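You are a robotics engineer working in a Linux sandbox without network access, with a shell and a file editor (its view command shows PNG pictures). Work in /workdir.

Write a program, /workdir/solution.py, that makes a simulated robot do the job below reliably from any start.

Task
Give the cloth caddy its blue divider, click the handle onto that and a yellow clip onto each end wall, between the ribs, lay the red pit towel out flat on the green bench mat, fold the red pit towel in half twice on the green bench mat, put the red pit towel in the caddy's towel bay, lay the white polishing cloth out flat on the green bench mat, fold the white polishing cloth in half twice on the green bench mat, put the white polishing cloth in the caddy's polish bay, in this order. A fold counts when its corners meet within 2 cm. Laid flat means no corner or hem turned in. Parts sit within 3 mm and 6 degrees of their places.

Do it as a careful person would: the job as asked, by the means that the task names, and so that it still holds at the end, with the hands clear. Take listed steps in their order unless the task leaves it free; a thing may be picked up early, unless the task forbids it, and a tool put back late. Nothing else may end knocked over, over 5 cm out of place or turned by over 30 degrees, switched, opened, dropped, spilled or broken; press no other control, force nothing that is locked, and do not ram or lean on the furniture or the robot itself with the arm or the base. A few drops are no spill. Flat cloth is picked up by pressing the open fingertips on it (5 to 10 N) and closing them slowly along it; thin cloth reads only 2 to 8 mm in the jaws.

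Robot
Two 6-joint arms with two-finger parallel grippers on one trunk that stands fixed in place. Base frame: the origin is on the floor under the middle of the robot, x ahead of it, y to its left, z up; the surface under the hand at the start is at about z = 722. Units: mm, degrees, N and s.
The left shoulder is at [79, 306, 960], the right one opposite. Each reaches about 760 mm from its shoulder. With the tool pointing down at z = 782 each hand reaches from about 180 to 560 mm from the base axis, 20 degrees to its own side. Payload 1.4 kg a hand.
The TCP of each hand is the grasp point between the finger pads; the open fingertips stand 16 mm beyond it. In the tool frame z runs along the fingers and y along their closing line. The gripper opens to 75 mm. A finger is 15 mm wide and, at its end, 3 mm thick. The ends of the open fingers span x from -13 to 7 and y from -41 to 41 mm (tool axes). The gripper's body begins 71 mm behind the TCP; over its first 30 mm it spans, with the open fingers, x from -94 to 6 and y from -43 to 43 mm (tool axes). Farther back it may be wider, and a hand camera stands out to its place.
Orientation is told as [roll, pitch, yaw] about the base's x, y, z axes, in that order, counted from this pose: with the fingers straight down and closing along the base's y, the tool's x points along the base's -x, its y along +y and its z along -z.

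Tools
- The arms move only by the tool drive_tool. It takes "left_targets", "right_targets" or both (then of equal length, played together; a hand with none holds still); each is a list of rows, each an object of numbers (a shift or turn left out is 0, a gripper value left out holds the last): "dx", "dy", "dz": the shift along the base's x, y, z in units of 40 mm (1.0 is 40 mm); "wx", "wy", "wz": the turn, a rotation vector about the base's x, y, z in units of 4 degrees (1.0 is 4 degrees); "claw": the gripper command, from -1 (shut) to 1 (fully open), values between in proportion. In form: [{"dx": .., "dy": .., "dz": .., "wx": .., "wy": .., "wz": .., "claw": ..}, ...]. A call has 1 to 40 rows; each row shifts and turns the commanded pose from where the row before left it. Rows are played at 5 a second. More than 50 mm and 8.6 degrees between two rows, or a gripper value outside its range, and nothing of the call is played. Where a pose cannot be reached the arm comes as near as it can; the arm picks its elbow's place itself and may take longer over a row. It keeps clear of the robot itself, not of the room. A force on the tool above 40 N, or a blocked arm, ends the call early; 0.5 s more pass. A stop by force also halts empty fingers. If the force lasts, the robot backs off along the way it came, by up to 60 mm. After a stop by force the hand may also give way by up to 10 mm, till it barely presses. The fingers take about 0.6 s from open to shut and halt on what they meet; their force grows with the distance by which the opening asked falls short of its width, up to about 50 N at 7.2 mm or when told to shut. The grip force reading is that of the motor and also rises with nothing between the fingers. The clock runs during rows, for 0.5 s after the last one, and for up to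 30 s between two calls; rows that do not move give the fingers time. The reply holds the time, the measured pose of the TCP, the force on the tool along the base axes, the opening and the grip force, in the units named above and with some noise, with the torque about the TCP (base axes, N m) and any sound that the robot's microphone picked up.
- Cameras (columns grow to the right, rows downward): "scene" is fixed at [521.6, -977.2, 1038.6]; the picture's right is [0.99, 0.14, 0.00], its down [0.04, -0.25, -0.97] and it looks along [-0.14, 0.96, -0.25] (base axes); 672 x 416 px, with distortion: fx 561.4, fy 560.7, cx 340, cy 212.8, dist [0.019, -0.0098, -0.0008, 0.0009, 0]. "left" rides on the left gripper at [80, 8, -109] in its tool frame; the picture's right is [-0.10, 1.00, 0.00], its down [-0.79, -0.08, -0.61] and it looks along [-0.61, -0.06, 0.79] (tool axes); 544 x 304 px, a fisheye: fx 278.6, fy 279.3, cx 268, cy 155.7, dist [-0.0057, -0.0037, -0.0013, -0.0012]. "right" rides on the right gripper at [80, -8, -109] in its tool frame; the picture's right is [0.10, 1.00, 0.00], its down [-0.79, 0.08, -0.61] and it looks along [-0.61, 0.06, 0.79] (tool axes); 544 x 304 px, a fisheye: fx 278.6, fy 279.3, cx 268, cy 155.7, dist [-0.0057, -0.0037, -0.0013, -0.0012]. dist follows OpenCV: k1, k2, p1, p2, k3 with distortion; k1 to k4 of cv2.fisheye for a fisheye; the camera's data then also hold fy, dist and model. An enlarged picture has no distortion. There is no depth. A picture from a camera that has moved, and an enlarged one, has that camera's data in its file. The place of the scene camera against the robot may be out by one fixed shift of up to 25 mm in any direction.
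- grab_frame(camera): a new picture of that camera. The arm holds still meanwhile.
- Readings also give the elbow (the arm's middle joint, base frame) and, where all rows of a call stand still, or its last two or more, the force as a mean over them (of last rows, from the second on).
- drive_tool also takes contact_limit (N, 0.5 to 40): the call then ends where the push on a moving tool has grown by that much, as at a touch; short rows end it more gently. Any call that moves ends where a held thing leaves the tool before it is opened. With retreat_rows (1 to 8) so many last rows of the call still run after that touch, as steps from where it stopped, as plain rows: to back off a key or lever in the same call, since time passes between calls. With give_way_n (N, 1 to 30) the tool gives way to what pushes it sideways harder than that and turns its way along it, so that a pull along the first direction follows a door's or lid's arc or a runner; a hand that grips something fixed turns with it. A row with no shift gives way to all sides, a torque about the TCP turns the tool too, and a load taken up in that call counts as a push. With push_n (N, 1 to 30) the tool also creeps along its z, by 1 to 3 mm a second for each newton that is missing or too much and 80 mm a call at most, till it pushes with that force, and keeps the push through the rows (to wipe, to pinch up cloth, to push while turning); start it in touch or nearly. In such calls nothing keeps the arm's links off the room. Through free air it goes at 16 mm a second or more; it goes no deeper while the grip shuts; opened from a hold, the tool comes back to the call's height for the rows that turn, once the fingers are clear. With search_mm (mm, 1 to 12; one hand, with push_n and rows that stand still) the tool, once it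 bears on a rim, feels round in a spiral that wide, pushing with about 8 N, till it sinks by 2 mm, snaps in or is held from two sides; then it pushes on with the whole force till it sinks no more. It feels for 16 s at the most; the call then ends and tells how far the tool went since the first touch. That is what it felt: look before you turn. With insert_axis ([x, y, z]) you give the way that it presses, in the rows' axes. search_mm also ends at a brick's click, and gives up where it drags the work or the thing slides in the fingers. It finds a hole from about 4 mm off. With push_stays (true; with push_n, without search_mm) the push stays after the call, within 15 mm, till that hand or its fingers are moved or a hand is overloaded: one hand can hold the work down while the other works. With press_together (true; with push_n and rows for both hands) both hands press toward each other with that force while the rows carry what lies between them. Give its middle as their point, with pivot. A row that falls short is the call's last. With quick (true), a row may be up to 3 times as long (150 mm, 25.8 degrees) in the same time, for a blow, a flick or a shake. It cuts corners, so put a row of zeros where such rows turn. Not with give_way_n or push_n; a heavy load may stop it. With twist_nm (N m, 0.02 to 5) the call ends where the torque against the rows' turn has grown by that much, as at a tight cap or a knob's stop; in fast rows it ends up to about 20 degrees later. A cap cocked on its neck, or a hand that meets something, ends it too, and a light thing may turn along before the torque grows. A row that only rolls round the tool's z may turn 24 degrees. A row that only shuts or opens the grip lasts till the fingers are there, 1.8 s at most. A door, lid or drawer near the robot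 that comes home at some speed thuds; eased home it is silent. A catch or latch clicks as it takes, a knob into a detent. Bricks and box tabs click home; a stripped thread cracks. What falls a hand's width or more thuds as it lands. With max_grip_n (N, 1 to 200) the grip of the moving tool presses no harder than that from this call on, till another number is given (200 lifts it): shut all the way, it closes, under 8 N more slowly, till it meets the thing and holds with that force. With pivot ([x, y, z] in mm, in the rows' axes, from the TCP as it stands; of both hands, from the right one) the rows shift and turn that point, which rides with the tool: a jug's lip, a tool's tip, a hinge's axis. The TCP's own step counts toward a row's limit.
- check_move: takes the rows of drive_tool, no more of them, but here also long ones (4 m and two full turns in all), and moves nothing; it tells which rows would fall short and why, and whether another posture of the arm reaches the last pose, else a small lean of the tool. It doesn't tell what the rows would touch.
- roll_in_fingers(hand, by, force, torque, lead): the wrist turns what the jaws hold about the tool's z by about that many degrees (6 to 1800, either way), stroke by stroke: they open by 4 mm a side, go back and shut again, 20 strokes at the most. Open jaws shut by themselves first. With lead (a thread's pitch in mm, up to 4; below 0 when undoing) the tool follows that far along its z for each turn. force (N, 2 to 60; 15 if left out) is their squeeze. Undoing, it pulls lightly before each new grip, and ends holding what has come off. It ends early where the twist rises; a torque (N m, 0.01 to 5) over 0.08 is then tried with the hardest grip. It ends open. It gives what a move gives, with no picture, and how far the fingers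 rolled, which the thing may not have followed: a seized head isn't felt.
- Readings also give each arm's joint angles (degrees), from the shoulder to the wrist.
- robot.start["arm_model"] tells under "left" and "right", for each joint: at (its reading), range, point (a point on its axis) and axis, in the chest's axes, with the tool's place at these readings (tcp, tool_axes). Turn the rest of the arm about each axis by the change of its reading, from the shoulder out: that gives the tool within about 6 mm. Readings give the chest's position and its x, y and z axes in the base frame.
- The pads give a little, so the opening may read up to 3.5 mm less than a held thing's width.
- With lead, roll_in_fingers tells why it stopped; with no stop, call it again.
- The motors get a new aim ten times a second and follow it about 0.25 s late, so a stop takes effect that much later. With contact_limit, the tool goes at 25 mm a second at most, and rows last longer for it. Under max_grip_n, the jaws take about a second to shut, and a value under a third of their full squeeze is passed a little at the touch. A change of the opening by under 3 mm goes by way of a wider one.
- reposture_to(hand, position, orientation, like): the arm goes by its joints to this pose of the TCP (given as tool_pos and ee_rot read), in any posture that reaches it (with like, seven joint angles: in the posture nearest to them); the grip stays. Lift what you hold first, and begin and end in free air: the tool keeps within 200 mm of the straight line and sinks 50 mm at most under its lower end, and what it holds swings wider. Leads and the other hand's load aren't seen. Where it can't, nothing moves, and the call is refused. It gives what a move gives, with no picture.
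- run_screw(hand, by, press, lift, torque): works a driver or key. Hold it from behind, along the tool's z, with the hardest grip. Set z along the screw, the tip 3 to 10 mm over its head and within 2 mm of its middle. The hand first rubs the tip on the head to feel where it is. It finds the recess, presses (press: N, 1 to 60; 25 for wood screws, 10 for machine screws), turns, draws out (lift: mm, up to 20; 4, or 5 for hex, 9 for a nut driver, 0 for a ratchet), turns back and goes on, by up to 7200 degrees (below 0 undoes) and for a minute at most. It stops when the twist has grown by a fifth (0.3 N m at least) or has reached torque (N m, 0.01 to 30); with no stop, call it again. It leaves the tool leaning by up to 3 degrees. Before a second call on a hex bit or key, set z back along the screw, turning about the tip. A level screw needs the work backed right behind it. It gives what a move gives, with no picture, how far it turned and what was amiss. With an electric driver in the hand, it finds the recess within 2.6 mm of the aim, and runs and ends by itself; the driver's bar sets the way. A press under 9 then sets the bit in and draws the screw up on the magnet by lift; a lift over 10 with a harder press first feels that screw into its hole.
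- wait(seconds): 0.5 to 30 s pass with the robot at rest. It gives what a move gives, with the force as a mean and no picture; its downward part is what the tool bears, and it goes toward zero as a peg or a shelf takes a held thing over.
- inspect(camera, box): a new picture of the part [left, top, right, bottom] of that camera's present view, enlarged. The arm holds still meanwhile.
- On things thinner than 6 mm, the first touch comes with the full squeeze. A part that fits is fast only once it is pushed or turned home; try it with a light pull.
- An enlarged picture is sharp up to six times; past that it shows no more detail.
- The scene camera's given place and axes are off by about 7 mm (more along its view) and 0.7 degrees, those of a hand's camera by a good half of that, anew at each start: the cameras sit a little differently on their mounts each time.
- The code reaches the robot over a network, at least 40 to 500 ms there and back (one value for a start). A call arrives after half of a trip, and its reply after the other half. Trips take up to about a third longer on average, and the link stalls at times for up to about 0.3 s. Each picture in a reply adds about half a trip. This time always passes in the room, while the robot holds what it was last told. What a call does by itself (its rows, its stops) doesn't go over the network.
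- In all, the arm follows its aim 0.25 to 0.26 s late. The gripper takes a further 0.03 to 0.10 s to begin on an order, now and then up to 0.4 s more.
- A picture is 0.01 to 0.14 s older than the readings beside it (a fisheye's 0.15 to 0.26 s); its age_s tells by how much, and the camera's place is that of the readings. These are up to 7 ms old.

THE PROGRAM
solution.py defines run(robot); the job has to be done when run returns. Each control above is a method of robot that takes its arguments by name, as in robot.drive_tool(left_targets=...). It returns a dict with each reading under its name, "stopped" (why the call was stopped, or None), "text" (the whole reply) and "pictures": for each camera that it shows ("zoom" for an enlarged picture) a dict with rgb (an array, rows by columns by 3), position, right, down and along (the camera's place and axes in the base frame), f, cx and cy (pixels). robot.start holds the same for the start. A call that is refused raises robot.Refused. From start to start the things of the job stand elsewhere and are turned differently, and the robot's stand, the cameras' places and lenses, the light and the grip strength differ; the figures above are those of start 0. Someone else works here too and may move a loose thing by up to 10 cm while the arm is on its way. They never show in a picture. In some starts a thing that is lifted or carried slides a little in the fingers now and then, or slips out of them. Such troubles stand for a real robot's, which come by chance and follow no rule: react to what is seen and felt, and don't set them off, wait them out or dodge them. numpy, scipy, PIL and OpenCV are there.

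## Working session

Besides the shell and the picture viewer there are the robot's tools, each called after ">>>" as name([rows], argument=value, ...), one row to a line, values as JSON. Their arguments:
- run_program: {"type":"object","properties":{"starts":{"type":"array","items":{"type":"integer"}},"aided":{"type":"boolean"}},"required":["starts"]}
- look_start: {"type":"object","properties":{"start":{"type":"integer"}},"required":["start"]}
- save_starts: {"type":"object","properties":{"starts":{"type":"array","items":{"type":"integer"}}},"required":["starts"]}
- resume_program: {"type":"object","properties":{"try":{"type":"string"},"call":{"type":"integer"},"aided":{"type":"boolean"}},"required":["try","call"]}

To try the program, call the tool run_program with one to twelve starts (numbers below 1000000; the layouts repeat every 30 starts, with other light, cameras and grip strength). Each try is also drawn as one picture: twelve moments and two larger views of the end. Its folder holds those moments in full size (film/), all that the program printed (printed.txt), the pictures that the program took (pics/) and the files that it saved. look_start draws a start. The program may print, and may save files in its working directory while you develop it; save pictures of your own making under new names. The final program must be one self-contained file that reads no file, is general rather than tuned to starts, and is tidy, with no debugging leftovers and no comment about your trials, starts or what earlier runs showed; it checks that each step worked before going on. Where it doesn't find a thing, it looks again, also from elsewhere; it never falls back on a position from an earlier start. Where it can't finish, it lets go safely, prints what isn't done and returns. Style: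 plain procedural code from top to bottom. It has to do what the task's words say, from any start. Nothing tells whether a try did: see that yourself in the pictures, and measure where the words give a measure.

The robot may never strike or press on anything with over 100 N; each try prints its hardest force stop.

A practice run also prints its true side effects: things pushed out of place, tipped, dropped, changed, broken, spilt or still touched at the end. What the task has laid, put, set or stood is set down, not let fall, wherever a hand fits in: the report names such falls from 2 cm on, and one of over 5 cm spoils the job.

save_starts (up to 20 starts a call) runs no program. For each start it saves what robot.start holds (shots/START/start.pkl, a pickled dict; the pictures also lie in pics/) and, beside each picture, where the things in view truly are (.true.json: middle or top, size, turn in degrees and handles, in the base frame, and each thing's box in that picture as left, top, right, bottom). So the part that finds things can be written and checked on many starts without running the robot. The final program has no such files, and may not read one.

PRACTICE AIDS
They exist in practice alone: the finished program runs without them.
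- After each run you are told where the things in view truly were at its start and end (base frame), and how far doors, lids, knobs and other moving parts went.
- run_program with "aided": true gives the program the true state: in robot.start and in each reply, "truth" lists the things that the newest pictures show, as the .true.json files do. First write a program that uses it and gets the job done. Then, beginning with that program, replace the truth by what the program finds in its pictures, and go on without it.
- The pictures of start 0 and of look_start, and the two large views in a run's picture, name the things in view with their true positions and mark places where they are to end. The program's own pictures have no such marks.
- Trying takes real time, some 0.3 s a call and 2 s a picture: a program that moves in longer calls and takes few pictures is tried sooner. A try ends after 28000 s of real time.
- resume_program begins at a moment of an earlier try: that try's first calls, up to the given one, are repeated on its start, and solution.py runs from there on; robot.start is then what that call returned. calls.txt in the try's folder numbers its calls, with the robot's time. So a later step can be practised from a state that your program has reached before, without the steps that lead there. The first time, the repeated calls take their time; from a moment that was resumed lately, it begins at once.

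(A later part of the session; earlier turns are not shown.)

```bash
cd /workdir; cat src/d_cloth.py src/z_run.py
```

```text
# ---------------------------------------------------------------- seeing cloth

CELL = 1.5  # the size of a pixel in a cloth's map
PATIENCE = 2000.0  # after so many seconds no cloth is laid out anew
EAST, NORTH = np.array([1.0, 0.0, 0.0]), np.array([0.0, 1.0, 0.0])
# Layer: how high one layer lies. Shadow: the contrast at a layer's edge. Aim: how far beyond the middle each hand pinches for the
# first fold. Skew: where the bottom corners should lie from the top ones after it, since thick layers shift in the second fold.
# Bite: how far the flap of the second fold unrolls beyond the fingertips. Trail: how far beyond the bay's middle they let go.
# Fold, lift: the edge pinches for the second fold and for stowing.
TOWEL = {'name': 'red pit towel', 'colour': 'red', 'bay': 'towel', 'side': 260.0, 'layer': 6.0, 'springy': True, 'shadow': 0.08,
         'aim': (-5, -11), 'skew': [[-8, -7], [3, -7]], 'bite': 51, 'trail': 30,
         'fold': {'along': 56, 'depth': 56, 'rise': 9, 'shift': 1.7, 'force': 8},
         'lift': {'along': 44, 'depth': 54, 'rise': 25, 'shift': 1, 'force': 7}}
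POLISHER = {'name': 'white polishing cloth', 'colour': 'white', 'bay': 'polish', 'side': 258.0, 'layer': 2.0, 'springy': False, 'shadow': 0.04,
            'aim': (-2, -9), 'skew': [[0, -2], [2, -2]], 'bite': 40, 'trail': 46,
            'fold': {'along': 56, 'depth': 56, 'rise': 4.5, 'shift': 1, 'force': 8},
            'lift': {'along': 54, 'depth': 56, 'rise': 7, 'shift': 1.3, 'force': 6}}


def on_mat(x, y, height=0.0):
    return place(frame('mat'), [x, y, MAT_TOP + height])


def work_spot():
    """The place on the mat for the middle of an open cloth, where both hands reach it best."""
    return on_mat(np.clip(418 - frame('mat')[0][0], -24, 24), 8)


def cloth_evidence(view, cloth, grid):
    """Above zero where the line of sight to a point of a grid meets the cloth."""
    evidence = sample(tint(view, cloth['colour']), project(view, grid))
    behind = sight_crossing(view, grid, TABLE)
    evidence[local(frame('mat'), behind)[..., 0] < -MAT[0] / 2 - 28] = -1
    evidence[over_caddy(view, grid, RIM, 9) | over_caddy(view, grid, TABLE, 7)] = -1
    if cloth['colour'] == 'white':
        evidence[sample(np.float32(cover(view, place(S['holder'][0], box_corners(S['holder'][1])))), project(view, grid)) > 0] = -1
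    return evidence


def map_cloth(view, cloth, centre):
    """The cloth as a view shows it from above: its outline, its area and each point's depth inside it. None if it isn't there."""
    grid = ground(centre, 330, CELL)
    evidence = cloth_evidence(view, cloth, grid)
    wood = np.uint8((sample(tint(view, 'wood'), project(view, grid)) > 0) | (sample(tint(view, 'green'), project(view, grid)) > 0))
    wood = cv2.morphologyEx(wood, cv2.MORPH_OPEN, np.ones((7, 7)))
    if not wood.any():
        return None
    bench = cv2.fillConvexPoly(np.zeros_like(wood), cv2.convexHull(cv2.findNonZero(wood)), 1)
    mask = cv2.morphologyEx(np.uint8(evidence > 0) * bench, cv2.MORPH_OPEN, cv2.getStructuringElement(cv2.MORPH_CROSS, (3, 3)))
    contours = cv2.findContours(cv2.morphologyEx(mask, cv2.MORPH_CLOSE, np.ones((5, 5))), cv2.RETR_EXTERNAL, cv2.CHAIN_APPROX_NONE)[0]
    contour = max(contours, key=cv2.contourArea, default=None)
    if contour is None or cv2.contourArea(contour) * CELL ** 2 < 0.1 * cloth['side'] ** 2:
        return None
    mask = cv2.drawContours(np.zeros_like(mask), [contour], 0, 1, -1)
    outline = grid[contour[::-1, 0, 1], contour[::-1, 0, 0]]
    outline = (np.roll(outline, 1, 0) + 2 * outline + np.roll(outline, -1, 0)) / 4
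    run = np.r_[0, np.cumsum(length(np.diff(outline, axis=0)))]
    outline = np.column_stack([np.interp(np.arange(run[-1]), run, axis) for axis in outline.T])
    unseen = cv2.dilate(np.uint8(np.isnan(evidence)), np.ones((5, 5)))
    light = cv2.GaussianBlur(np.log(np.nan_to_num(sample(view['rgb'].sum(2), project(view, grid))) + 10), (0, 0), 0.7)
    return {'grid': grid, 'depth': cv2.distanceTransform(mask, cv2.DIST_L2, 5) * CELL, 'outline': outline, 'view': view,
            'creases': cv2.morphologyEx(light, cv2.MORPH_BLACKHAT, np.ones((7, 7))),
            'middle': grid[mask > 0].mean(0), 'open': mask.sum() * (CELL / cloth['side']) ** 2, 'whole': (unseen & mask).sum() < 12}


def depth_at(shape, points):
    cells = np.clip(((points - shape['grid'][0, 0])[..., :2] / CELL).round().astype(int), 0, len(shape['grid']) - 1)
    return shape['depth'][cells[..., 1], cells[..., 0]]


def see_cloth(cloth, near, layers=1):
    """Maps the cloth from above with the right camera, searching the bench for it if need be."""
    for centre in [near, on_mat(70, -250), on_mat(0, 0), on_mat(230, -120), on_mat(-60, -280)]:
        shape = None
        for height in (435 - 45 * layers, 420, 460):
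            park('left')
            travel('right', sight_pose('right', centre, height, slant=0.13 if layers == 1 else 0.2), 75)
            stagger()
            view = look('right', BELOW)
            loosen('mat', 0.5)
            locate(view, 7, ('mat',), 0.4)
            shape = map_cloth(view, cloth, at_height(centre, MAT_TOP + 1 + layers * cloth['layer'] / 2))
            if not shape or shape['whole'] and length((shape['middle'] - centre) * FLAT) < 110:
                break
            centre = at_height(shape['middle'], MAT_TOP)
        if shape:
            note_shape(cloth, shape)
            return shape
    raise RuntimeError(f"the {cloth['name']} was not found")


def bends(outline, reach):
    """By how much the outline turns at each point, judged over a length to either side."""
    before, after = outline - np.roll(outline, reach, 0), np.roll(outline, -reach, 0) - outline
    return wrap(bearing(after.T) - bearing(before.T))


def cloth_tips(shape):
    """The outline's points, each with how much it looks like one of the cloth's own corners, from 0 to 1."""
    outline = shape['outline']
    near, far = bends(outline, 8), bends(outline, 26)
    strength, found = near + far, []
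    for index in np.argsort(-strength):
        if strength[index] < 65 or len(found) == 7:
            break
        if all(abs(wrap(index - tip['index'], len(outline))) > 24 for tip in found):
            creases = shape['creases'][(length(shape['grid'] - outline[index]) < 50) & (shape['depth'] > 5)]
            roughness = np.sqrt(creases @ creases / (len(creases) + 1))
            odds = np.exp(0.063 * min(near[index], 85) - 0.02 * abs(far[index] - 90) - 5) / (roughness + 0.01) ** 0.65
            found.append({'index': index, 'point': outline[index], 'likeness': odds / (1 + odds),
                          'inward': unit(outline[index - 26] + outline[(index + 26) % len(outline)] - 2 * outline[index])})
    return found


def four_sides(shape, ahead=EAST):
    """The corners of the four-sided figure that best follows the outline, and how far the outline strays from it.

    Facing ahead, the corners run: far left, near left, near right, far right."""
    outline = shape['outline']
    corners = np.c_[cv2.boxPoints(cv2.minAreaRect(np.float32(outline[:, :2]))), [MAT_TOP] * 4]
    corners = corners[np.argsort(bearing((corners - corners.mean(0)).T))]
    corners = max((np.roll(corners, shift, 0) for shift in range(4)), key=lambda order: unit(order[0] - order[1]) @ ahead)
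    for _ in range(3):
        ways = np.roll(corners, -1, 0) - corners
        across = np.cross(unit(ways)[:, None], outline - corners[:, None])[..., 2]
        along = ((outline - corners[:, None]) * ways[:, None]).sum(2) / length(ways)[:, None] ** 2
        lines = []
        for side in range(4):
            points = outline[(np.abs(across).argmin(0) == side) & (np.abs(along[side] - 0.5) < 0.42), :2]
            if len(points) < 10:
                return corners, np.inf
            dx, dy, x, y = cv2.fitLine(np.float32(points), cv2.DIST_HUBER, 0, 0.01, 0.01)[:, 0]
            lines.append([dy, -dx, dx * y - dy * x])
        crossings = np.cross(np.roll(lines, 1, 0), lines).astype(float)
        if np.abs(crossings[:, 2]).min() < 0.5:
            return corners, np.inf
        corners = np.c_[crossings[:, :2] / crossings[:, 2:], [MAT_TOP] * 4]
    blunt = length((outline - corners[:, None]) * FLAT).min(1).max()
    return corners, max(np.abs(across).min(0).max(), 0.7 * blunt)


def outermost(shape, corners):
    """The points of the outline that reach farthest toward the corners of a four-sided figure."""
    outward = unit(corners - np.roll(corners, 1, 0)) + unit(corners - np.roll(corners, -1, 0))
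    return shape['outline'][(shape['outline'] @ outward.T).argmax(0)]


def sides_of(corners):
    return length(np.roll(corners, -1, 0) - corners)


def look_closer(shape, point, radius):
    """An enlarged picture of the cloth round a point, from where the right hand stands. It is taken again while it is washed out."""
    ray, lens, views = local(compose(tool('right'), S['mount']['right']), point), S['lens'], []
    half = lens['f'] * np.arctan(radius / length(ray))
    x, y = np.clip([lens['cx'], lens['cy']] + lens['f'] * np.arctan2(length(ray[:2]), ray[2]) * unit(ray[:2]), [half, 8], [543 - half, 295])
    while len(views) < 4 and (not views or views[-1][0] > 247):
        view = look('right', [int(x - half), int(y - 8), int(x + half), int(y + 8)])
        views.append((np.percentile(np.nan_to_num(sample(view['rgb'].mean(2), project(view, shape['grid'])))[shape['depth'] > 0], 70), view))
    return min(views, key=lambda taken: taken[0])[1]


def border_of(colours, inward):
    """For rows of colours that cross from the mat onto cloth, the column where the cloth begins. Inward: about how far in each one lies."""
    red, green, _ = np.median(colours[np.abs(inward - 6) < 2], 0) + np.median(colours[np.abs(inward + 6) < 2], 0)
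    outside = np.where(np.abs(inward) > 7, inward < 0, colours[..., 0] * green < colours[..., 1] * red)
    return np.cumsum(outside - 0.5, 1).argmax(1)


def top_edge(view, shape, cloth, start, end, most):
    """Follows a side of folded cloth counterclockwise. Gives points of the outline, and of the top layer's edge: the innermost clear shadow."""
    along, depths = unit(end - start), np.arange(-36, 70, 0.5)
    line = start + np.arange(6, length(end - start) - 5)[:, None] * along
    grid = line[:, None] + depths[:, None] * np.cross(UP, along)
    colours = cv2.blur(np.nan_to_num(sample(view['rgb'], project(view, grid))), (1, 5))[2::4]
    border = depths[border_of(colours, depths - depths[(depth_at(shape, grid[2::4]) > 0).argmax(1), None])]
    inset, light = depths - border[:, None], cv2.GaussianBlur(np.log(colours @ np.float32([2, 0, 1]) + 30), (7, 1), 1)
    sharp, soft = (np.roll(light, -span, 1) - np.roll(light, span, 1) for span in (3, 9))
    trough = 2 * np.roll(cv2.morphologyEx(light, cv2.MORPH_BLACKHAT, np.ones((1, 21))), 3, 1) + (inset > 6)
    steps = np.clip(np.minimum(sharp - np.maximum(soft, 0) / 3, trough) / cloth['shadow'], -0.3, 1) - inset / 300 - np.maximum(inset - most, 0) / 25
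    scores = cv2.blur(cv2.dilate(np.where(inset < 2.5, 0.4 * (inset > -1.5), steps), np.ones((1, 5))), (3, 1))
    share, curves = np.linspace(0, 1, len(border)), np.mgrid[-24:58:1.0, -24:58:1.0, -9:10:1.5].reshape(3, -1).T  # both ends and the bow
    curves = curves[(np.abs(curves[:, 0] - curves[:, 1]) < 8 + len(border)) & (np.abs(curves[:, 2]) < len(border) / 6)]
    paths = curves @ [1 - share, share, 4 * share * (1 - share)]
    totals = scores[np.arange(len(border)), (2 * (paths - depths[0])).round().astype(int)].mean(1) - np.abs(curves[:, 2]) / 250
    totals += (totals > 0.6) & ((paths - paths[totals.argmax()]).mean(1) > 6)
    return [line[2::4] + np.outer(path, np.cross(UP, along)) for path in (border, np.maximum(border, paths[totals.argmax()]))]


def hems(view, shape, cloth, ahead):
    """The top and the bottom hem of cloth folded once, each as its right and its left corner. Ahead: from the fold to the hems.

    Where the top half hides the bottom hem, that is placed by the length of cloth left for it."""
    corners = four_sides(shape, ahead)[0] + 1.5 * cloth['layer'] * UP
    pose = (corners[0] + corners[3]) / 2, yaw(bearing(corners[0] - corners[3]) - 90)
    border, reaches, margins = local(pose, shape['outline']), [], []
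    excess = np.maximum(np.ptp(border[:, :2], axis=0) * [2, 1] - cloth['side'], 0)
    outline, edge = local(pose, top_edge(view, shape, cloth, corners[3], corners[0], excess[0] + 16))
    ends = np.percentile(border[border[:, 0] > -70, 1], [2, 98])
    for y in ends + [20, -20]:
        near = np.argsort(np.abs(edge[:, 1] - y))[:5]
        reaches.append(np.median(edge[near, 0]))
        shown, width = np.median((outline - edge)[near, 0]), reaches[-1] - border[np.abs(border[:, 1] - y) < 8, 0].min()
        margins.append(shown if shown > 2 else min(0, cloth['side'] - cloth['layer'] - 2 * width))
    sides = [local(pose, top_edge(view, shape, cloth, corners[side], corners[side + 1], excess[1] + 6))[..., 1] for side in (0, 2)]
    shown = sum(np.median((outer - inner)[part]) for (outer, inner), part in zip(sides, (slice(4, 14), slice(-14, -4))))
    slip = 0.16 * (margins[0] - margins[1]) + np.clip(shown, -excess[1] - 1, excess[1] + 1)
    top = np.c_[reaches, ends - [min(slip, 0), max(slip, 0)], [0, 0]]
    return place(pose, top), place(pose, top + np.c_[margins, [slip, slip], [0, 0]])


def loose_corners(view, shape, cloth, way):
    """Of cloth folded twice: the top layer's corner, and the two points beside it where the layers below reach farthest."""
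    corners = four_sides(shape, way)[0] + (3 * cloth['layer'] + 4) * UP
    pose = corners[3], yaw(bearing(way))
    side = local(pose, top_edge(view, shape, cloth, corners[3] + 85 * unit(corners[2] - corners[3]), corners[3] + 10 * unit(corners[2] - corners[3]), 30))
    end = local(pose, top_edge(view, shape, cloth, corners[3], corners[3] + 50 * unit(corners[0] - corners[3]), 40))
    top = np.zeros(3)
    for _ in range(3):
        top[0] = np.interp(top[1] + 4, end[1, :, 1], end[1, :, 0])
        top[1] = np.interp(top[0] - 4, side[1, :, 0], side[1, :, 1])
    outline = local(pose, shape['outline'])
    outline = outline[(outline[:, 0] > top[0] - 6) & (outline[:, 1] < top[1] + 30)]
    return place(pose, [top, *outline[(outline @ np.array([[1, -0.4, 0], [0.4, -1, 0]]).T).argmax(0)]] if len(outline) else [top] * 3)


def edge_crosses(view, cloth, corner, way):
    """Whether the sharp edge of a layer shows on folded cloth within its top corner, away from where it was pinched."""
    behind, inward = np.mgrid[8:86:0.5, 8:68:0.5]
    grid = at_height(corner, MAT_TOP + 4 * cloth['layer']) + inward[..., None] * np.cross(UP, way) - behind[..., None] * way
    light = cv2.GaussianBlur(np.log(np.nan_to_num(sample(view['rgb'], project(view, grid))) @ np.float32([2, 0, 1]) + 30), (0, 0), 1)
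    sharp, soft = (cv2.morphologyEx(light, cv2.MORPH_GRADIENT, np.ones((span, span))) for span in (4, 13))
    return np.percentile((sharp - soft / 3)[behind > np.clip(inward, 14, 36)], 99) > cloth['shadow']
< truncated lines 234-816 >
...hes = best_pair(*options)[1]
    if not pinches or not pinch_up(pinches, True):
        return False
    half, drop = length(tips('left') - tips('right')) / 2 + 0.5, cloth['side'] / 2 - pinches[0]['gap'] / 2 + 4
    lead = middle + way * (drop - cloth['side'] / 4) + (8 + 2 * cloth['layer']) * UP
    shift_hands(SIDE, (drop - 10) * UP, 22)
    if lay({pinch['hand']: (lead + SIDE[pinch['hand']] * half * swing @ line, swing @ pinch['pose'][1]) for pinch in pinches}, way, drop + 3, 60):
        note_held('placed', pinches)
        drop_cloth(list(SIDE), 22 + 2 * cloth['layer'], 30 * way)
    return True


def square_up(cloth, middle, ahead):
    """Draws the top hem of the once folded cloth onto the bottom one. Gives the map and both hems, or None if their corners won't meet."""
    for attempt in range(5):
        shape = see_cloth(cloth, middle + 30 * ahead, 2)
        if not 0.44 < shape['open'] < 0.66 or four_sides(shape, ahead)[1] > 40 or sides_of(four_sides(shape, ahead)[0])[3] < 220:
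            return None
        top, bottom = hems(look_closer(shape, shape['middle'] + 45 * ahead, 160), shape, cloth, ahead)
        note_hems(cloth, top, bottom, shape)
        along = unit(top[1] - top[0])
        out = np.cross(along, UP)
        strokes = (bottom - top) * FLAT - np.dot(cloth['skew'], [out, along])
        if length(strokes).max() < 8.5 + 2 * attempt and length(bottom - top).max() < 17:
            return shape, top, bottom
        if attempt < 4:
            back, astray = strokes @ out < -4, length(strokes) > min(7, length(strokes).max() - 1)
            starts = top + np.outer([14, -14], along) - np.outer(np.where(back, 80, 16), out) + 0.5 * cloth['layer'] * UP
            strokes = strokes + 3 * unit(strokes) if cloth['springy'] else strokes * (1 - 0.3 * back[:, None])
            draw_along(starts[astray], strokes[astray], 1.8)
    return None


def edge_pinches(hand, point, inward, style):
    """The ways to pinch up all layers at a point of the outline: one fingertip stands on the mat, the other on the cloth."""
    found = []
    for share in (1, 0.6):
        outer, inner = at_height(point - 6 * inward, MAT_TOP), at_height(point + style['depth'] * inward, MAT_TOP + share * style['rise'])
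        found = found or [dict(touch, inward=inward, **style) for touch in touches(hand, inner, outer)]
    return found


def comb(cloth, end, way):
    """Sweeps the open fingertips just over folded cloth toward a point of its loose end, which lays over what still stands up."""
    start, half = at_height(end - 60 * way, MAT_TOP + 4 * cloth['layer'] + 8), 36 * np.cross(UP, way)
    touch = cheapest(cloth, touches('right', start - half, start + half))
    plan('right', raised(touch['pose'], 45), touch['gap'])
    hover('right', touch['pose'], 14)
    play()
    dip('right', tips('right')[2] - start[2], 2)
    shift_hands(['right'], 62 * way, 10)
    shift_hands(['right'], 50 * UP, 25)
    play()


def fold_over(cloth, shape, way):
    """Pinches up both layers at one end of the strip and carries them over to the other end. Tells whether it got that far."""
    corners, _ = four_sides(shape, way)
    moving, staying, along = unit(corners[1] - corners[2]), unit(corners[0] - corners[3]), cloth['fold']['along']
    start, target = edge_point(shape, corners[2] + along * moving, way), edge_point(shape, corners[3] + (along - 6 + cloth['layer']) * staying, -way)
    way = unit(target - start)
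    twist = np.clip(wrap(bearing(staying) - bearing(moving - 2 * (moving @ way) * way)), -8, 8)
    pinch = min(edge_pinches('right', start, way, cloth['fold']), key=lambda pinch: pinch['cost'], default=None)
    if not pinch or not pinch_up([pinch], True):
        return False
    start = at_height(tips('right'), MAT_TOP + 6)
    end = at_height(target - cloth['bite'] * way, MAT_TOP + 22 + 2 * cloth['layer'])
    for angle in np.radians([30, 60, 90, 120, 150, 180]):
        share = (1 - np.cos(angle)) / 2
        carry_cloth({'right': (start + share * (end - start) + 0.37 * length(end - start) * np.sin(angle) * UP,
                               yaw(twist * share) @ turn(np.cross(UP, way) * 50 * share) @ upright(pinch['pose'][1]))}, 20)
    if not carried(['right']):
        return False
    note_held('placed', [pinch], tips('right') - end)
    drop_cloth(['right'], away=40 * way)
    note_stack(cloth, 'fold')
    if not cloth['springy']:
        comb(cloth, target - (along - 54) * staying, way)
    return True


def widest(points):
    return length(points[..., None, :] - points[..., None, :, :]).max(axis=(-1, -2))


def drawn(cloth, stack, strokes):
    """Where the four corners of a stack, from the bottom up, come to lie after strokes on its top: the lower layers follow in part."""
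    follows = [0, 0.75, 0.93, 1] if cloth['springy'] else np.clip(length(strokes)[..., None] / 45, [0, 0.1, 0.2, 1], [0, 0.1, 0.8, 1])
    return stack + np.array(follows)[..., None] * strokes[..., None, :]


def close_up(cloth, way, below):
    """Draws the flap of the twice folded cloth over the two corners below it. Gives the map and how far apart the four corners lie."""
    inward, strokes, stack = np.cross(UP, way), ground(np.zeros(3), 50, 2).reshape(-1, 3), None
    strokes = strokes[strokes @ way > -7 if cloth['springy'] else length(strokes) < 21]
    for attempt in range(4):
        shape = see_cloth(cloth, at_height(below[0] + 56 * (inward - way), MAT_TOP), 4)
        corners, stray = four_sides(shape, way)
        if not 0.22 < shape['open'] < 0.33 or stray > 16:
            return shape, np.inf
        view = look_closer(shape, (corners[3] + shape['middle']) / 2, 95)
        top, end, side = loose_corners(view, shape, cloth, way) * FLAT
        if edge_crosses(view, cloth, top, way):
            return shape, np.inf
        below = below if stack is None else drawn(cloth, stack, top - stack[3])[:2]
        third = end if ((end - below) @ way).min() > 3 else top + np.clip((end - top) @ way, 0, 6 + 2 * cloth['layer']) * way
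        stack, gap = np.array([*below, third, top]), widest(np.array([*below, top, end, side]))
        stroke = strokes[np.argmin(widest(drawn(cloth, stack, strokes)) + 0.12 * length(strokes))]
        note_stack(cloth, 'seen', shape, np.r_[stack, [end, side]], gap, stroke)
        if gap < 15 + attempt or attempt == 3 or widest(drawn(cloth, stack, stroke)) > widest(stack) - 3:
            break
        start = top + 34 * inward - (26 if stroke @ way > -4 else 60) * way
        draw_along([at_height(start, MAT_TOP + 3.5 * cloth['layer'])], stroke + 2 * cloth['springy'] * unit(stroke), 1.5)
    return shape, gap


def fold_twice(cloth, shape):
    """Folds the flat cloth in half twice. Gives its map and how far apart its corners lie then."""
    away, way = frame('mat')[1][:, 0], -frame('mat')[1][:, 1]
    middle = on_mat(np.clip(410 - frame('mat')[0][0], -60, 25), 8)
    note_fold(cloth)
    for _ in range(2) if first_fold(cloth, shape, middle, away) else ():
        strip = square_up(cloth, middle, -away)
        if not strip:
            break
        shape, top, bottom = strip
        note_stack(cloth, 'strip')
        if fold_over(cloth, shape, way):
            return close_up(cloth, way, np.array([bottom[1] - 0.8 * cloth['layer'] * way, top[1] - (2 + cloth['layer'] / 2) * way]) * FLAT)
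    return see_cloth(cloth, middle), np.inf


def lay_and_fold(cloth):
    """Lays the cloth flat and folds it, afresh until its corners meet. Gives its map."""
    shape = see_cloth(cloth, on_mat(70, -250))
    for limit in (19, 19.5, 20, 20, 21, 22, 24):
        shape, gap = fold_twice(cloth, lay_flat(cloth, shape))
        if gap < limit:
            print(f"The {cloth['name']} is folded; its corners measure {gap:.0f} mm apart, give or take 5.")
            return shape
        if shape['open'] < 0.7:
            drag_out(cloth, shape, on_mat(-120, -160))
            shape = see_cloth(cloth, work_spot())
    raise RuntimeError(f"the corners of the {cloth['name']} would not meet")


def carry_cost(pinch, end):
    """How awkward it is to take a pinch and to bring its fingertips to an end (point, rotation)."""
    hand = pinch['hand']
    if length(turn_vector(leaning(hand, *end)[1] @ end[1].T)) > 58:
        return 1000 + pinch['cost']
    poses, cost = roomy({hand: end}, 50, False)
    return cost + length(turn_vector(end[1].T @ poses[hand][1]) * [1, 1, 2]) / 3 + 3 * pinch['cost']


def lift_pinches(cloth, shape, point, inward):
    """A few different ways for either hand to pinch up all layers of the folded cloth."""
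    found = [pinch for hand in SIDE for pinch in edge_pinches(hand, edge_point(shape, point, inward), inward, cloth['lift'])]
    found.sort(key=lambda pinch: pinch['cost'])
    return [pinch for hand in SIDE for side in (1, -1) for pinch in [pinch for pinch in found if (pinch['hand'], pinch['side']) == (hand, side)][:4:3]]


def stow(cloth, shape, bay):
    """Pinches up the folded cloth by one side, lifts it clear of the rim and trails it down into its bay.

    Thick cloth is taken by its loose edges. Thin cloth, whose lowest layers a finger would slide over, is taken by its last fold."""
    corners = four_sides(shape, -frame('mat')[1][:, 1])[0][[0, 1, 2, 3] if cloth['springy'] else [1, 0, 3, 2]]
    inward, options = unit(corners[1] + corners[2] - corners[0] - corners[3]), []
    for pinch in lift_pinches(cloth, shape, corners[3] + cloth['lift']['along'] * unit(corners[0] - corners[3]), inward):
        offset = (pinch['inner'] - corners.mean(0)) * FLAT
        offset += (9 + 3.3 * cloth['layer']) * UP - (offset @ inward + cloth['trail']) * inward
        rotation = turn(10 * cloth['springy'] * np.cross(inward, UP)) @ upright(pinch['pose'][1])
        for quarter in (0, 90, -90, 180):
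            swing = yaw(quarter + wrap(bearing(frame('caddy')[1][:, 0]) - bearing(inward), 90))
            end = bay + swing @ offset, swing @ rotation
            options.append(dict(pinch, cost=carry_cost(pinch, end) + abs(quarter) / 30, end=end, onward=-swing @ inward))
    pinch = cheapest(cloth, options)
    if not pinch_up([pinch]):
        return
    hand, onward, (point, rotation) = pinch['hand'], pinch['onward'], pinch['end']
    drop = ((corners - tips(hand)) @ inward).max() + 6
    note('stow', pinch['cost'], hand, onward, drop)
    shift_hands([hand], 0.8 * drop * UP + 0.3 * drop * inward, 20)
    shift_hands([hand], (TABLE + drop + 104 - place(goal(hand), TIP)[2]) * UP)
    carry_cloth({hand: (at_height(point - (cloth['trail'] + 40) * onward, TABLE + drop + 104), rotation)}, 28)
    if not carried([hand]):
        return
    note_held('hanging', [pinch])
    for ahead, height in ((-40, drop + 30), (-74, drop + 10), (-30, drop - 16), (cloth['trail'] - 12, 36), (cloth['trail'], 0)):
        carry_cloth({hand: (at_height(point + (ahead - cloth['trail']) * onward, max(FLOOR + height, point[2])), rotation)}, 14)
    play()
    smooth_out(dict(pinch, gap=62 if cloth['springy'] else 28), onward, FLOOR + 6 + 2 * cloth['layer'], 0, 0.1)


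def see_bay(cloth):
    """Looks into the cloth's bay. Gives the share of its floor that the cloth covers, and the points of its rim that the cloth hangs over."""
    park('right')
    travel('left', sight_pose('left', bay_of(cloth), 290, slant=0.1), 75)
    stagger()
    view = look('left', BELOW)
    loosen('caddy', 3)
    locate(view, 20, least=0.35)
    bay, axes = bay_of(cloth), frame('caddy')[1]
    shows = tint(view, cloth['colour']) > 0
    if cloth['colour'] == 'white':  # it is warmer and brighter than the caddy
        rgb = cv2.blur(view['rgb'], (5, 5))
        looks = np.dstack([(rgb[..., 0] - rgb[..., 2]) / (rgb.mean(2) + 10), rgb.mean(2)])
        caddy = looks[shows & cover(view, place(frame('caddy'), box_corners([170, 178, 44], [-BAY[cloth['bay']], 0, TABLE + 22])))]
        shows &= (looks > np.median(caddy, 0) * [1, 1.1] + [0.05, 0]).all(2)
    shows = cv2.morphologyEx(np.float32(shows), cv2.MORPH_OPEN, np.ones((9, 9)))
    grid = ground(np.zeros(3), 92, 4) @ axes.T
    beyond = np.abs(grid @ axes).max(2)
    rim = (bay + (RIM - FLOOR) * UP + grid)[beyond > 90]
    note_bay(view, shows, rim)
    return np.nanmean(sample(shows, project(view, bay + 3 * cloth['layer'] * UP + grid))[beyond < 82]), rim[sample(shows, project(view, rim[None]))[0] > 0.5]


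def bay_of(cloth):
    return place(frame('caddy'), [BAY[cloth['bay']], 0, FLOOR])


def settle(cloth):
    """Draws the stowed cloth off the rim of its bay, where it hangs over that. Tells whether it lies in the bay."""
    for attempt in range(4):
        share, over = see_bay(cloth)
        note('bay', share, len(over))
        if share < 0.15 or len(over) < 4 or attempt == 3:
            break
        inward = unit((bay_of(cloth) - over.mean(0)) * FLAT)
        draw_along([bay_of(cloth) - 20 * inward + 3.5 * cloth['layer'] * UP], 32 * inward, 3)
    if share >= 0.15 and len(over) > 30:
        raise RuntimeError(f"the {cloth['name']} hangs out of its bay")
    return share >= 0.15


def put_away(cloth):
    """Lays a cloth out, folds it and puts it into its bay. If it doesn't get there, begins again."""
    for _ in range(3):
        stow(cloth, lay_and_fold(cloth), bay_of(cloth))
        note_stack(cloth, 'stowed')
        if settle(cloth):
            return
    raise RuntimeError(f"the {cloth['name']} could not be put into its bay")


# ---------------------------------------------------------------- the job

def let_everything_go():
    """Sets down on the mat whatever the hands still hold, and takes them clear."""
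    S['queue'] = {hand: [] for hand in SIDE}
    for hand in SIDE:
        relax(hand)
    play()
    for carry in list(S['held'].values()):
        set_down(dict(carry, target=(on_mat(0, 80, carry['size'][2] / 2), carry['target'][1])))
    holding = [hand for hand in SIDE if has_cloth(hand)]
    if holding:
        put_back(holding)
    for hand in SIDE:
        park(hand)
        play()


def run(robot):
    begin(robot)
    undone = ['fit the divider', 'fit the handle', 'fit the near clip', 'fit the far clip']
    undone += [f"lay out, fold and stow the {cloth['name']}" for cloth in (TOWEL, POLISHER)]
    try:
        survey()
        clear_way()
        change_to('right')
        calibrate_on('right', 'caddy', [(190, -20, 40)], False)
        for hand, name, end in (('right', 'divider', 0), ('left', 'handle', 0), ('left', 'clip', -1), ('left', 'clip', 1)):
            mount(hand, name, end)
            note('===== mounted', name, S['reply']['time_s'])
            undone.pop(0)
        S['squeeze'] = 22
        for cloth in (TOWEL, POLISHER):
            put_away(cloth)
            undone.pop(0)
        print('The caddy is assembled and both cloths are in their bays.')
    except (RuntimeError, ValueError, IndexError, cv2.error, robot.Refused) as trouble:
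        note_trouble()
        print(f"Stopped: {trouble}. Not done: {', '.join(undone)}.")
    let_everything_go()
```

```bash
cd /workdir; sed -n 234,530p src/d_cloth.py
```

```text
# ---------------------------------------------------------------- holding cloth

def obstacles():
    return caddy_walls() + fitted_parts() + [S['holder']]


def camera_room(hand, pose):
    """How far the hand's camera stays from a slope that rises to the handle. Under that it could hook the divider out."""
    x, y, z = local(frame('caddy'), place(compose(pose, S['mount'][hand]), [0, 0, -15]))
    return z - FLOOR - 89 + np.hypot(max(-x - 18, 0), max(abs(y) - 47, 0))


def strain(hand, pose, shape, boxes):
    """A cost that grows as a pose nears the arm's limits, the robot's trunk or a thing on the bench. Also gives the arm's balls."""
    balls, points = balls_at(hand, pose), place(pose, shape)
    room = min(clearance(points, boxes), camera_room(hand, pose)) if points[:, 2].min() < TABLE + 95 else 99
    spare = reserve(hand, pose)
    if spare < -20:
        spare -= length(pose_at(hand, joints_for(hand, pose))[0] - pose[0])
    return max(0, 3 - spare) ** 2 + max(0, 14 - trunk_room(balls)) ** 2 + 4 * max(0, 7 - room) ** 2, balls


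def crowding(left, right):
    return (np.maximum(0, 26 - arms_apart(left, right)) ** 3).sum(axis=(-1, -2)) ** (2 / 3) / 3


def upper_hand(hand, gap):
    points = hand_points(hand, gap)
    return np.vstack([points[points[:, 2] < 2][::2], points[points[:, 0] > 60]])


def touches(hand, inner, outer):
    """The ways to set the open fingertips down on two points, each with its cost."""
    gap, found = length(outer - inner) - 3, []
    shape, boxes = upper_hand(hand, gap), obstacles()
    for side in (1, -1):
        across = side * unit(outer - inner)
        down = unit(across * across[2] - UP)
        for tilt in (0, 12, 22, 30, 36, 40, 44, 48, 52, -12, -24):
            rotation = turn(-tilt * across) @ np.column_stack([np.cross(across, down), across, down])
            pose = (inner + outer) / 2 - rotation @ TIP, rotation
            if reserve(hand, pose) > -6:
                cost, balls = strain(hand, pose, shape, boxes)
                if cost < 90:
                    found.append({'hand': hand, 'inner': inner, 'outer': outer, 'side': side, 'pose': pose, 'gap': gap,
                                  'cost': cost / 20 + max(tilt, -2 * tilt) / 30, 'balls': balls + (inner - outer) * [0.6, 0.6, 0]})
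    return found


def best_pair(lefts, rights):
    """The cheapest pinch for each hand such that the arms stay apart, and their cost."""
    if not lefts or not rights:
        return np.inf, None
    lefts, rights = (sorted(found, key=lambda pinch: pinch['cost'])[:70] for found in (lefts, rights))
    balls, costs = np.array([pinch['balls'] for pinch in rights]), np.array([pinch['cost'] for pinch in rights])
    gaps = np.array([arms_apart(pinch['balls'], balls).min(axis=(1, 2)) for pinch in lefts])
    costs = np.where(gaps > 12, (np.maximum(0, 45 - gaps) / 14) ** 2 + costs + [[pinch['cost']] for pinch in lefts], np.inf)
    left, right = np.unravel_index(costs.argmin(), costs.shape)
    return costs.min(), [lefts[left], rights[right]] if costs.min() < np.inf else None


def roomy(ends, gap=24, now=True):
    """Poses with the fingertips at the given points, turned from the given rotations as far as makes room. Also gives the strain left."""
    poses = {hand: leaning(hand, *ends[hand]) for hand in ends}
    shapes, boxes = {hand: upper_hand(hand, max(gap, S['claw'][hand])) for hand in ends}, obstacles()
    states = {hand: strain(hand, poses[hand], shapes[hand], boxes) if hand in ends else (0, balls_at(hand, goal(hand) if now else parking(hand))) for hand in SIDE}
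    cost = states['left'][0] + states['right'][0] + crowding(states['left'][1], states['right'][1])
    for _ in range(30):
        best = cost - 2, None, None
        for hand in ends if cost > 4 else ():
            for axis in np.r_[np.eye(3), -np.eye(3)]:
                pose = pivoted(poses[hand], ends[hand][0], 4 * axis)
                trial = dict(states, **{hand: strain(hand, pose, shapes[hand], boxes)})
                total = trial['left'][0] + trial['right'][0] + crowding(trial['left'][1], trial['right'][1])
                if total < best[0]:
                    best = total, dict(poses, **{hand: pose}), trial
        if not best[1]:
            break
        cost, poses, states = best
    return poses, cost


def carry_cloth(ends, step=35, claw=None, push=None):
    """Queues straight moves of the fingertips to points; each hand takes up the given rotation as nearly as it can."""
    last, _ = roomy(ends)
    count = max(rows_needed(hand, last[hand], step) for hand in ends)
    longest = max(len(queue) for queue in S['queue'].values())
    for hand in ends:
        pause(hand, longest - len(S['queue'][hand]))
    for rest in range(count, 0, -1):
        poses = last if rest == 1 else roomy({hand: (((rest - 1) * place(goal(hand), TIP) + ends[hand][0]) / rest,
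                                                     pose_at(hand, ((rest - 1) * S['goal'][hand] + joints_for(hand, last[hand])) / rest)[1]) for hand in ends})[0]
        for hand, pose in poses.items():
            pose = raised(pose, max(0, -4 - camera_room(hand, pose)))
            plan(hand, pose, None if claw is None else S['claw'][hand] + (claw - S['claw'][hand]) / rest, rows=1,
                 push=None if push is None else S['push'][hand] + (push - S['push'][hand]) / rest)


def shift_hands(hands, shift, step=35, **options):
    carry_cloth({hand: (place(goal(hand), TIP) + shift, goal(hand)[1]) for hand in hands}, step, **options)


def has_cloth(hand):
    return 1.3 < opening(hand) < 30 and S['reply'][hand + '_grasp_force'] > 4


def approach(pinches):
    """Brings the open hands over their pinches, and a hand that has none out of the way. Tells whether they got there."""
    poses = {pinch['hand']: pinch['pose'] for pinch in pinches}
    apart = {hand: pivoted(raised(pose, 105), arm_base(hand), 7 * SIDE[hand] * (len(poses) - 1) * UP) for hand, pose in poses.items()}
    ends = {hand: (place(pose, TIP), pose[1]) for hand, pose in apart.items()}
    above = roomy(ends)[0] if len(ends) == 2 else {hand: leaning(hand, *end) for hand, end in ends.items()}
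    for pinch in pinches:
        travel(pinch['hand'], above[pinch['hand']], pinch['gap'])
    for hand in SIDE.keys() - poses.keys():
        park(hand)
    stagger()
    for height, step in ((66, 30), (26, 22), (12, 8)):
        carry_cloth({hand: (place(pose, TIP) + height * UP, pose[1]) for hand, pose in poses.items()}, step)
    plan_together({hand: raised(pose, 10) for hand, pose in poses.items()})
    return play()


def press_on(pinches, exact):
    """Queues setting the fingertips down on the cloth, from just over their places."""
    for pinch in pinches:
        hand, pose = pinch['hand'], pinch['pose']
        if exact:
            hover(hand, pose, 9)
            line_up(hand, pose, tolerance=1.1)
        else:
            plan(hand, shifted(pose, 0.6 * (place(pose, TIP) - tips(hand)).clip(-6, 6) * FLAT), rows=2)
    for pinch in pinches:
        hand, level = pinch['hand'], place(pinch['pose'], TIP)[2]
        if exact:
            dip(hand, tips(hand)[2] - level, 2)
        plan(hand, raised(goal(hand), 0.6 * (MAT_TOP - level)), rows=2, push=-pinch.get('force', 6) * UP)


def pinch_up(pinches, exact=False):
    """Presses the open fingertips on the cloth, closes them along it and lifts a little. Tells whether every hand has cloth."""
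    todo = pinches if approach(pinches) else []
    for again in range(2) if todo else ():
        if again:
            todo = [dict(pinch, force=9, pose=shifted(pinch['pose'], 5 * pinch['inward'])) for pinch in todo]
            for pinch in todo:
                plan(pinch['hand'], claw=min(75, pinch['gap'] + 14), rows=2)
                plan(pinch['hand'], raised(pinch['pose'], 22), rows=2)
            play()
        press_on(todo, exact)
        for pinch in todo:
            hand = pinch['hand']
            plan(hand, shifted(goal(hand), pinch['shift'] * (pinch['inner'] - pinch['outer']) * FLAT / 2), 0, rows=int(3 + todo[0]['gap'] / 8))
            pause(hand, 2)
        play()
        note_pinch('shut', todo)
        for pinch in todo:
            relax(pinch['hand'])
            plan(pinch['hand'], raised(goal(pinch['hand']), 16), rows=2)
        play()
        note_pinch('lifted', todo)
        todo = [pinch for pinch in pinches if not has_cloth(pinch['hand'])]
        if not todo:
            return True
    drop_cloth([pinch['hand'] for pinch in pinches])
    return False


def drop_cloth(hands, gap=26, away=np.zeros(3)):
    """Opens hands that hold cloth close over the bench, brushes the pinched-up ridge over along a way, and lifts them."""
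    for hand in hands:
        plan(hand, claw=max(gap, opening(hand) + 14 * has_cloth(hand)), rows=2)
        pause(hand, 1)
    shift_hands(hands, 0.7 * away, 10)
    shift_hands(hands, 0.3 * away + 14 * UP, 12)
    for _ in range(3):
        shift_hands(hands, 50 * UP, 26, claw=max(gap, 44))
        if play():
            break


def put_back(hands):
    """Lowers whatever cloth hangs from the hands onto the mat and lets go."""
    middle = np.mean([tips(hand) for hand in hands], 0)
    holding = np.mean([tips(hand) for hand in hands if has_cloth(hand)] or [middle], 0)
    shift_hands(hands, at_height(work_spot() + [-40, 0, 0], max(middle[2], MAT_TOP + 200)) - (middle + holding) / 2, 25)
    play()
    shift_hands(hands, (MAT_TOP + 45 - min(tips(hand)[2] for hand in hands)) * UP, 25)
    play()
    drop_cloth(hands, 40)


def carried(hands):
    """Runs the queued carrying. If it is cut short, sets the cloth down on the mat and tells so."""
    if play():
        return True
    put_back(hands)
    return False


def upright(rotation):
    """The rotation with its lean taken out."""
    return turn(unit(np.cross(rotation[:, 2], -UP)) * np.degrees(np.arccos(np.clip(-rotation[2, 2], -1, 1)))) @ rotation


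def lay(ends, way, drop, drag):
    """Lays cloth that hangs by a drop down along a way, so that the fingertips end as given (point, rotation)."""
    for back, height, step in ((drop + drag, drop + 30, 35), (drop + drag, drop + 16, 5), (drop + drag - 60, drop - 22, 22), (30, 42, 26), (0, 0, 16)):
        carry_cloth({hand: (at_height(point - way * back, max(MAT_TOP + height, point[2])), rotation) for hand, (point, rotation) in ends.items()}, step)
    return carried(list(ends))


def smooth_out(pinch, way, level, force, share):
    """Undoes a pinch that has been brought just over its place: the fingers open along the cloth while the hand goes on by a share of that."""
    hand, gap = pinch['hand'], min(75, pinch['gap'] + 6)
    note_held('placed', [pinch])
    carry_cloth({hand: (at_height(place(goal(hand), TIP), level), goal(hand)[1])}, 7, push=-force * UP)
    out = goal(hand)[1][:, 1] * pinch['side'] * FLAT
    shift_hands([hand], (out - 2 * min(0, out @ way) * way) * share * gap, 5, claw=gap)
    shift_hands([hand], 5 * UP, push=np.zeros(3))
    drop_cloth([hand], gap)


# ---------------------------------------------------------------- laying cloth out flat

def pinch_point(shape, target, across, margin):
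    """The point nearest to a target at which both open fingertips stand on the cloth, or None."""
    points = ground(at_height(target, MAT_TOP), 39 + length(across), CELL).reshape(-1, 3)
    points = points[np.minimum(depth_at(shape, points + across), depth_at(shape, points - across)) >= margin]
    return points[length(points - target).argmin()] if len(points) else None


def tip_pinches(hand, shape, tip, margin=7):
    """The ways for a hand to pinch up a tip of the cloth. The jaws close along a hem: a pinch along the diagonal kinks a corner."""
    found = []
    for angle in range(-75, 91, 15):
        across = yaw(angle) @ tip['inward'] * 23
        point = pinch_point(shape, tip['point'], across, margin)
        for pinch in [] if point is None else touches(hand, point + across, point - across):
            found.append(dict(pinch, tip=tip['point'], inward=tip['inward'], shift=min(1, 1.4 * np.cos(np.radians(angle))),
                              cost=pinch['cost'] + (length(point - tip['point']) - 5) / 15 + max(0, 30 - abs(angle)) / 8))
    return found


def cheapest(cloth, pinches):
    if not pinches:
        raise RuntimeError(f"the {cloth['name']} lies out of reach")
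    return min(pinches, key=lambda pinch: pinch['cost'])


def pull_in(cloth, shape):
    """Draws the cloth's nearest corner onto the mat, where the left hand reaches it."""
    pinch = cheapest(cloth, [dict(pinch, cost=pinch['cost'] - 5 * tip['likeness'] - pinch['shift'] + length(tip['point'] - on_mat(0, 400)) / 25)
                             for tip in cloth_tips(shape) for pinch in tip_pinches('right', shape, tip)])
    target = on_mat(np.clip(local(frame('mat'), pinch['inner'])[0] / 2 - 65, -80, 50), 20, 14)
    way = unit((target - pinch['inner']) * FLAT)
    rotation = yaw(np.clip(wrap(bearing(way) - bearing(-pinch['inward'])), -60, 60)) @ upright(pinch['pose'][1])
    if pinch_up([pinch]):
        shift_hands(['right'], 25 * UP + 25 * way)
        carry_cloth({'right': (target - 30 * way + 15 * UP, rotation)}, 30)
        carry_cloth({'right': (target, rotation)}, 16)
        if carried(['right']):
            smooth_out(pinch, way, MAT_TOP + 3, 2, 0.5)


def drag_out(cloth, shape, corner=None):
    """Lifts the cloth by one tip with the right hand and trails it out across the mat. A corner hangs lowest and lands first.

    Given a corner of folded cloth, it pinches well inside of that, where only the top layer comes up."""
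    tips_seen = cloth_tips(shape) if corner is None else sorted(cloth_tips(shape), key=lambda tip: length(tip['point'] - corner))[:1]
    pinch = cheapest(cloth, [dict(pinch, cost=pinch['cost'] - 4 * tip['likeness'] - pinch['shift'] - length(tip['point'] - shape['middle']) / 25)
                             for tip in tips_seen for pinch in tip_pinches('right', shape, tip, 7 if corner is None else 22)])
    if corner is not None:
        pinch.update(pose=raised(pinch['pose'], cloth['layer'] / shape['open']), force=3.5)
    if not pinch_up([pinch]):
        return
    way = frame('mat')[1] @ yaw(-38)[:, 0]
    rotation = yaw(wrap(bearing(way) - bearing(pinch['inward']), 180)) @ upright(pinch['pose'][1])
    carry_cloth({'right': (at_height((pinch['tip'] + shape['middle']) / 2, MAT_TOP + 290), upright(pinch['pose'][1]))})
    if lay({'right': (work_spot() + 175 * way + 18 * UP, rotation)}, way, 1.41 * cloth['side'] - 50, 10):
        drop_cloth(['right'], 36, 22 * way)


def hem_merit(cloth, shape, tips_seen, first, second):
    """How likely two tips are to be the ends of one hem, and how clean and long that is."""
    count, apart = len(shape['outline']), length(first['point'] - second['point'])
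    arc, share = wrap(second['index'] - first['index'], count), apart / cloth['side']
    between = sum(tip['likeness'] for tip in tips_seen if 0 < wrap(tip['index'] - first['index'], count) / arc < 1)
    corners = first['likeness'] * second['likeness'] + 0.25 * max(first['likeness'], second['likeness'])
    return corners * np.interp(share, [0.3, 0.9, 0.99, 1.05, 1.2, 1.5], [0.25, 0.75, 1, 1, 0.1, 0.05]) / (between + min(abs(arc) / apart, 2))


def choose_corners(cloth, shape):
    """The pinches on the two tips that are likeliest to be the ends of one hem, or None."""
    tips_seen = cloth_tips(shape)
```

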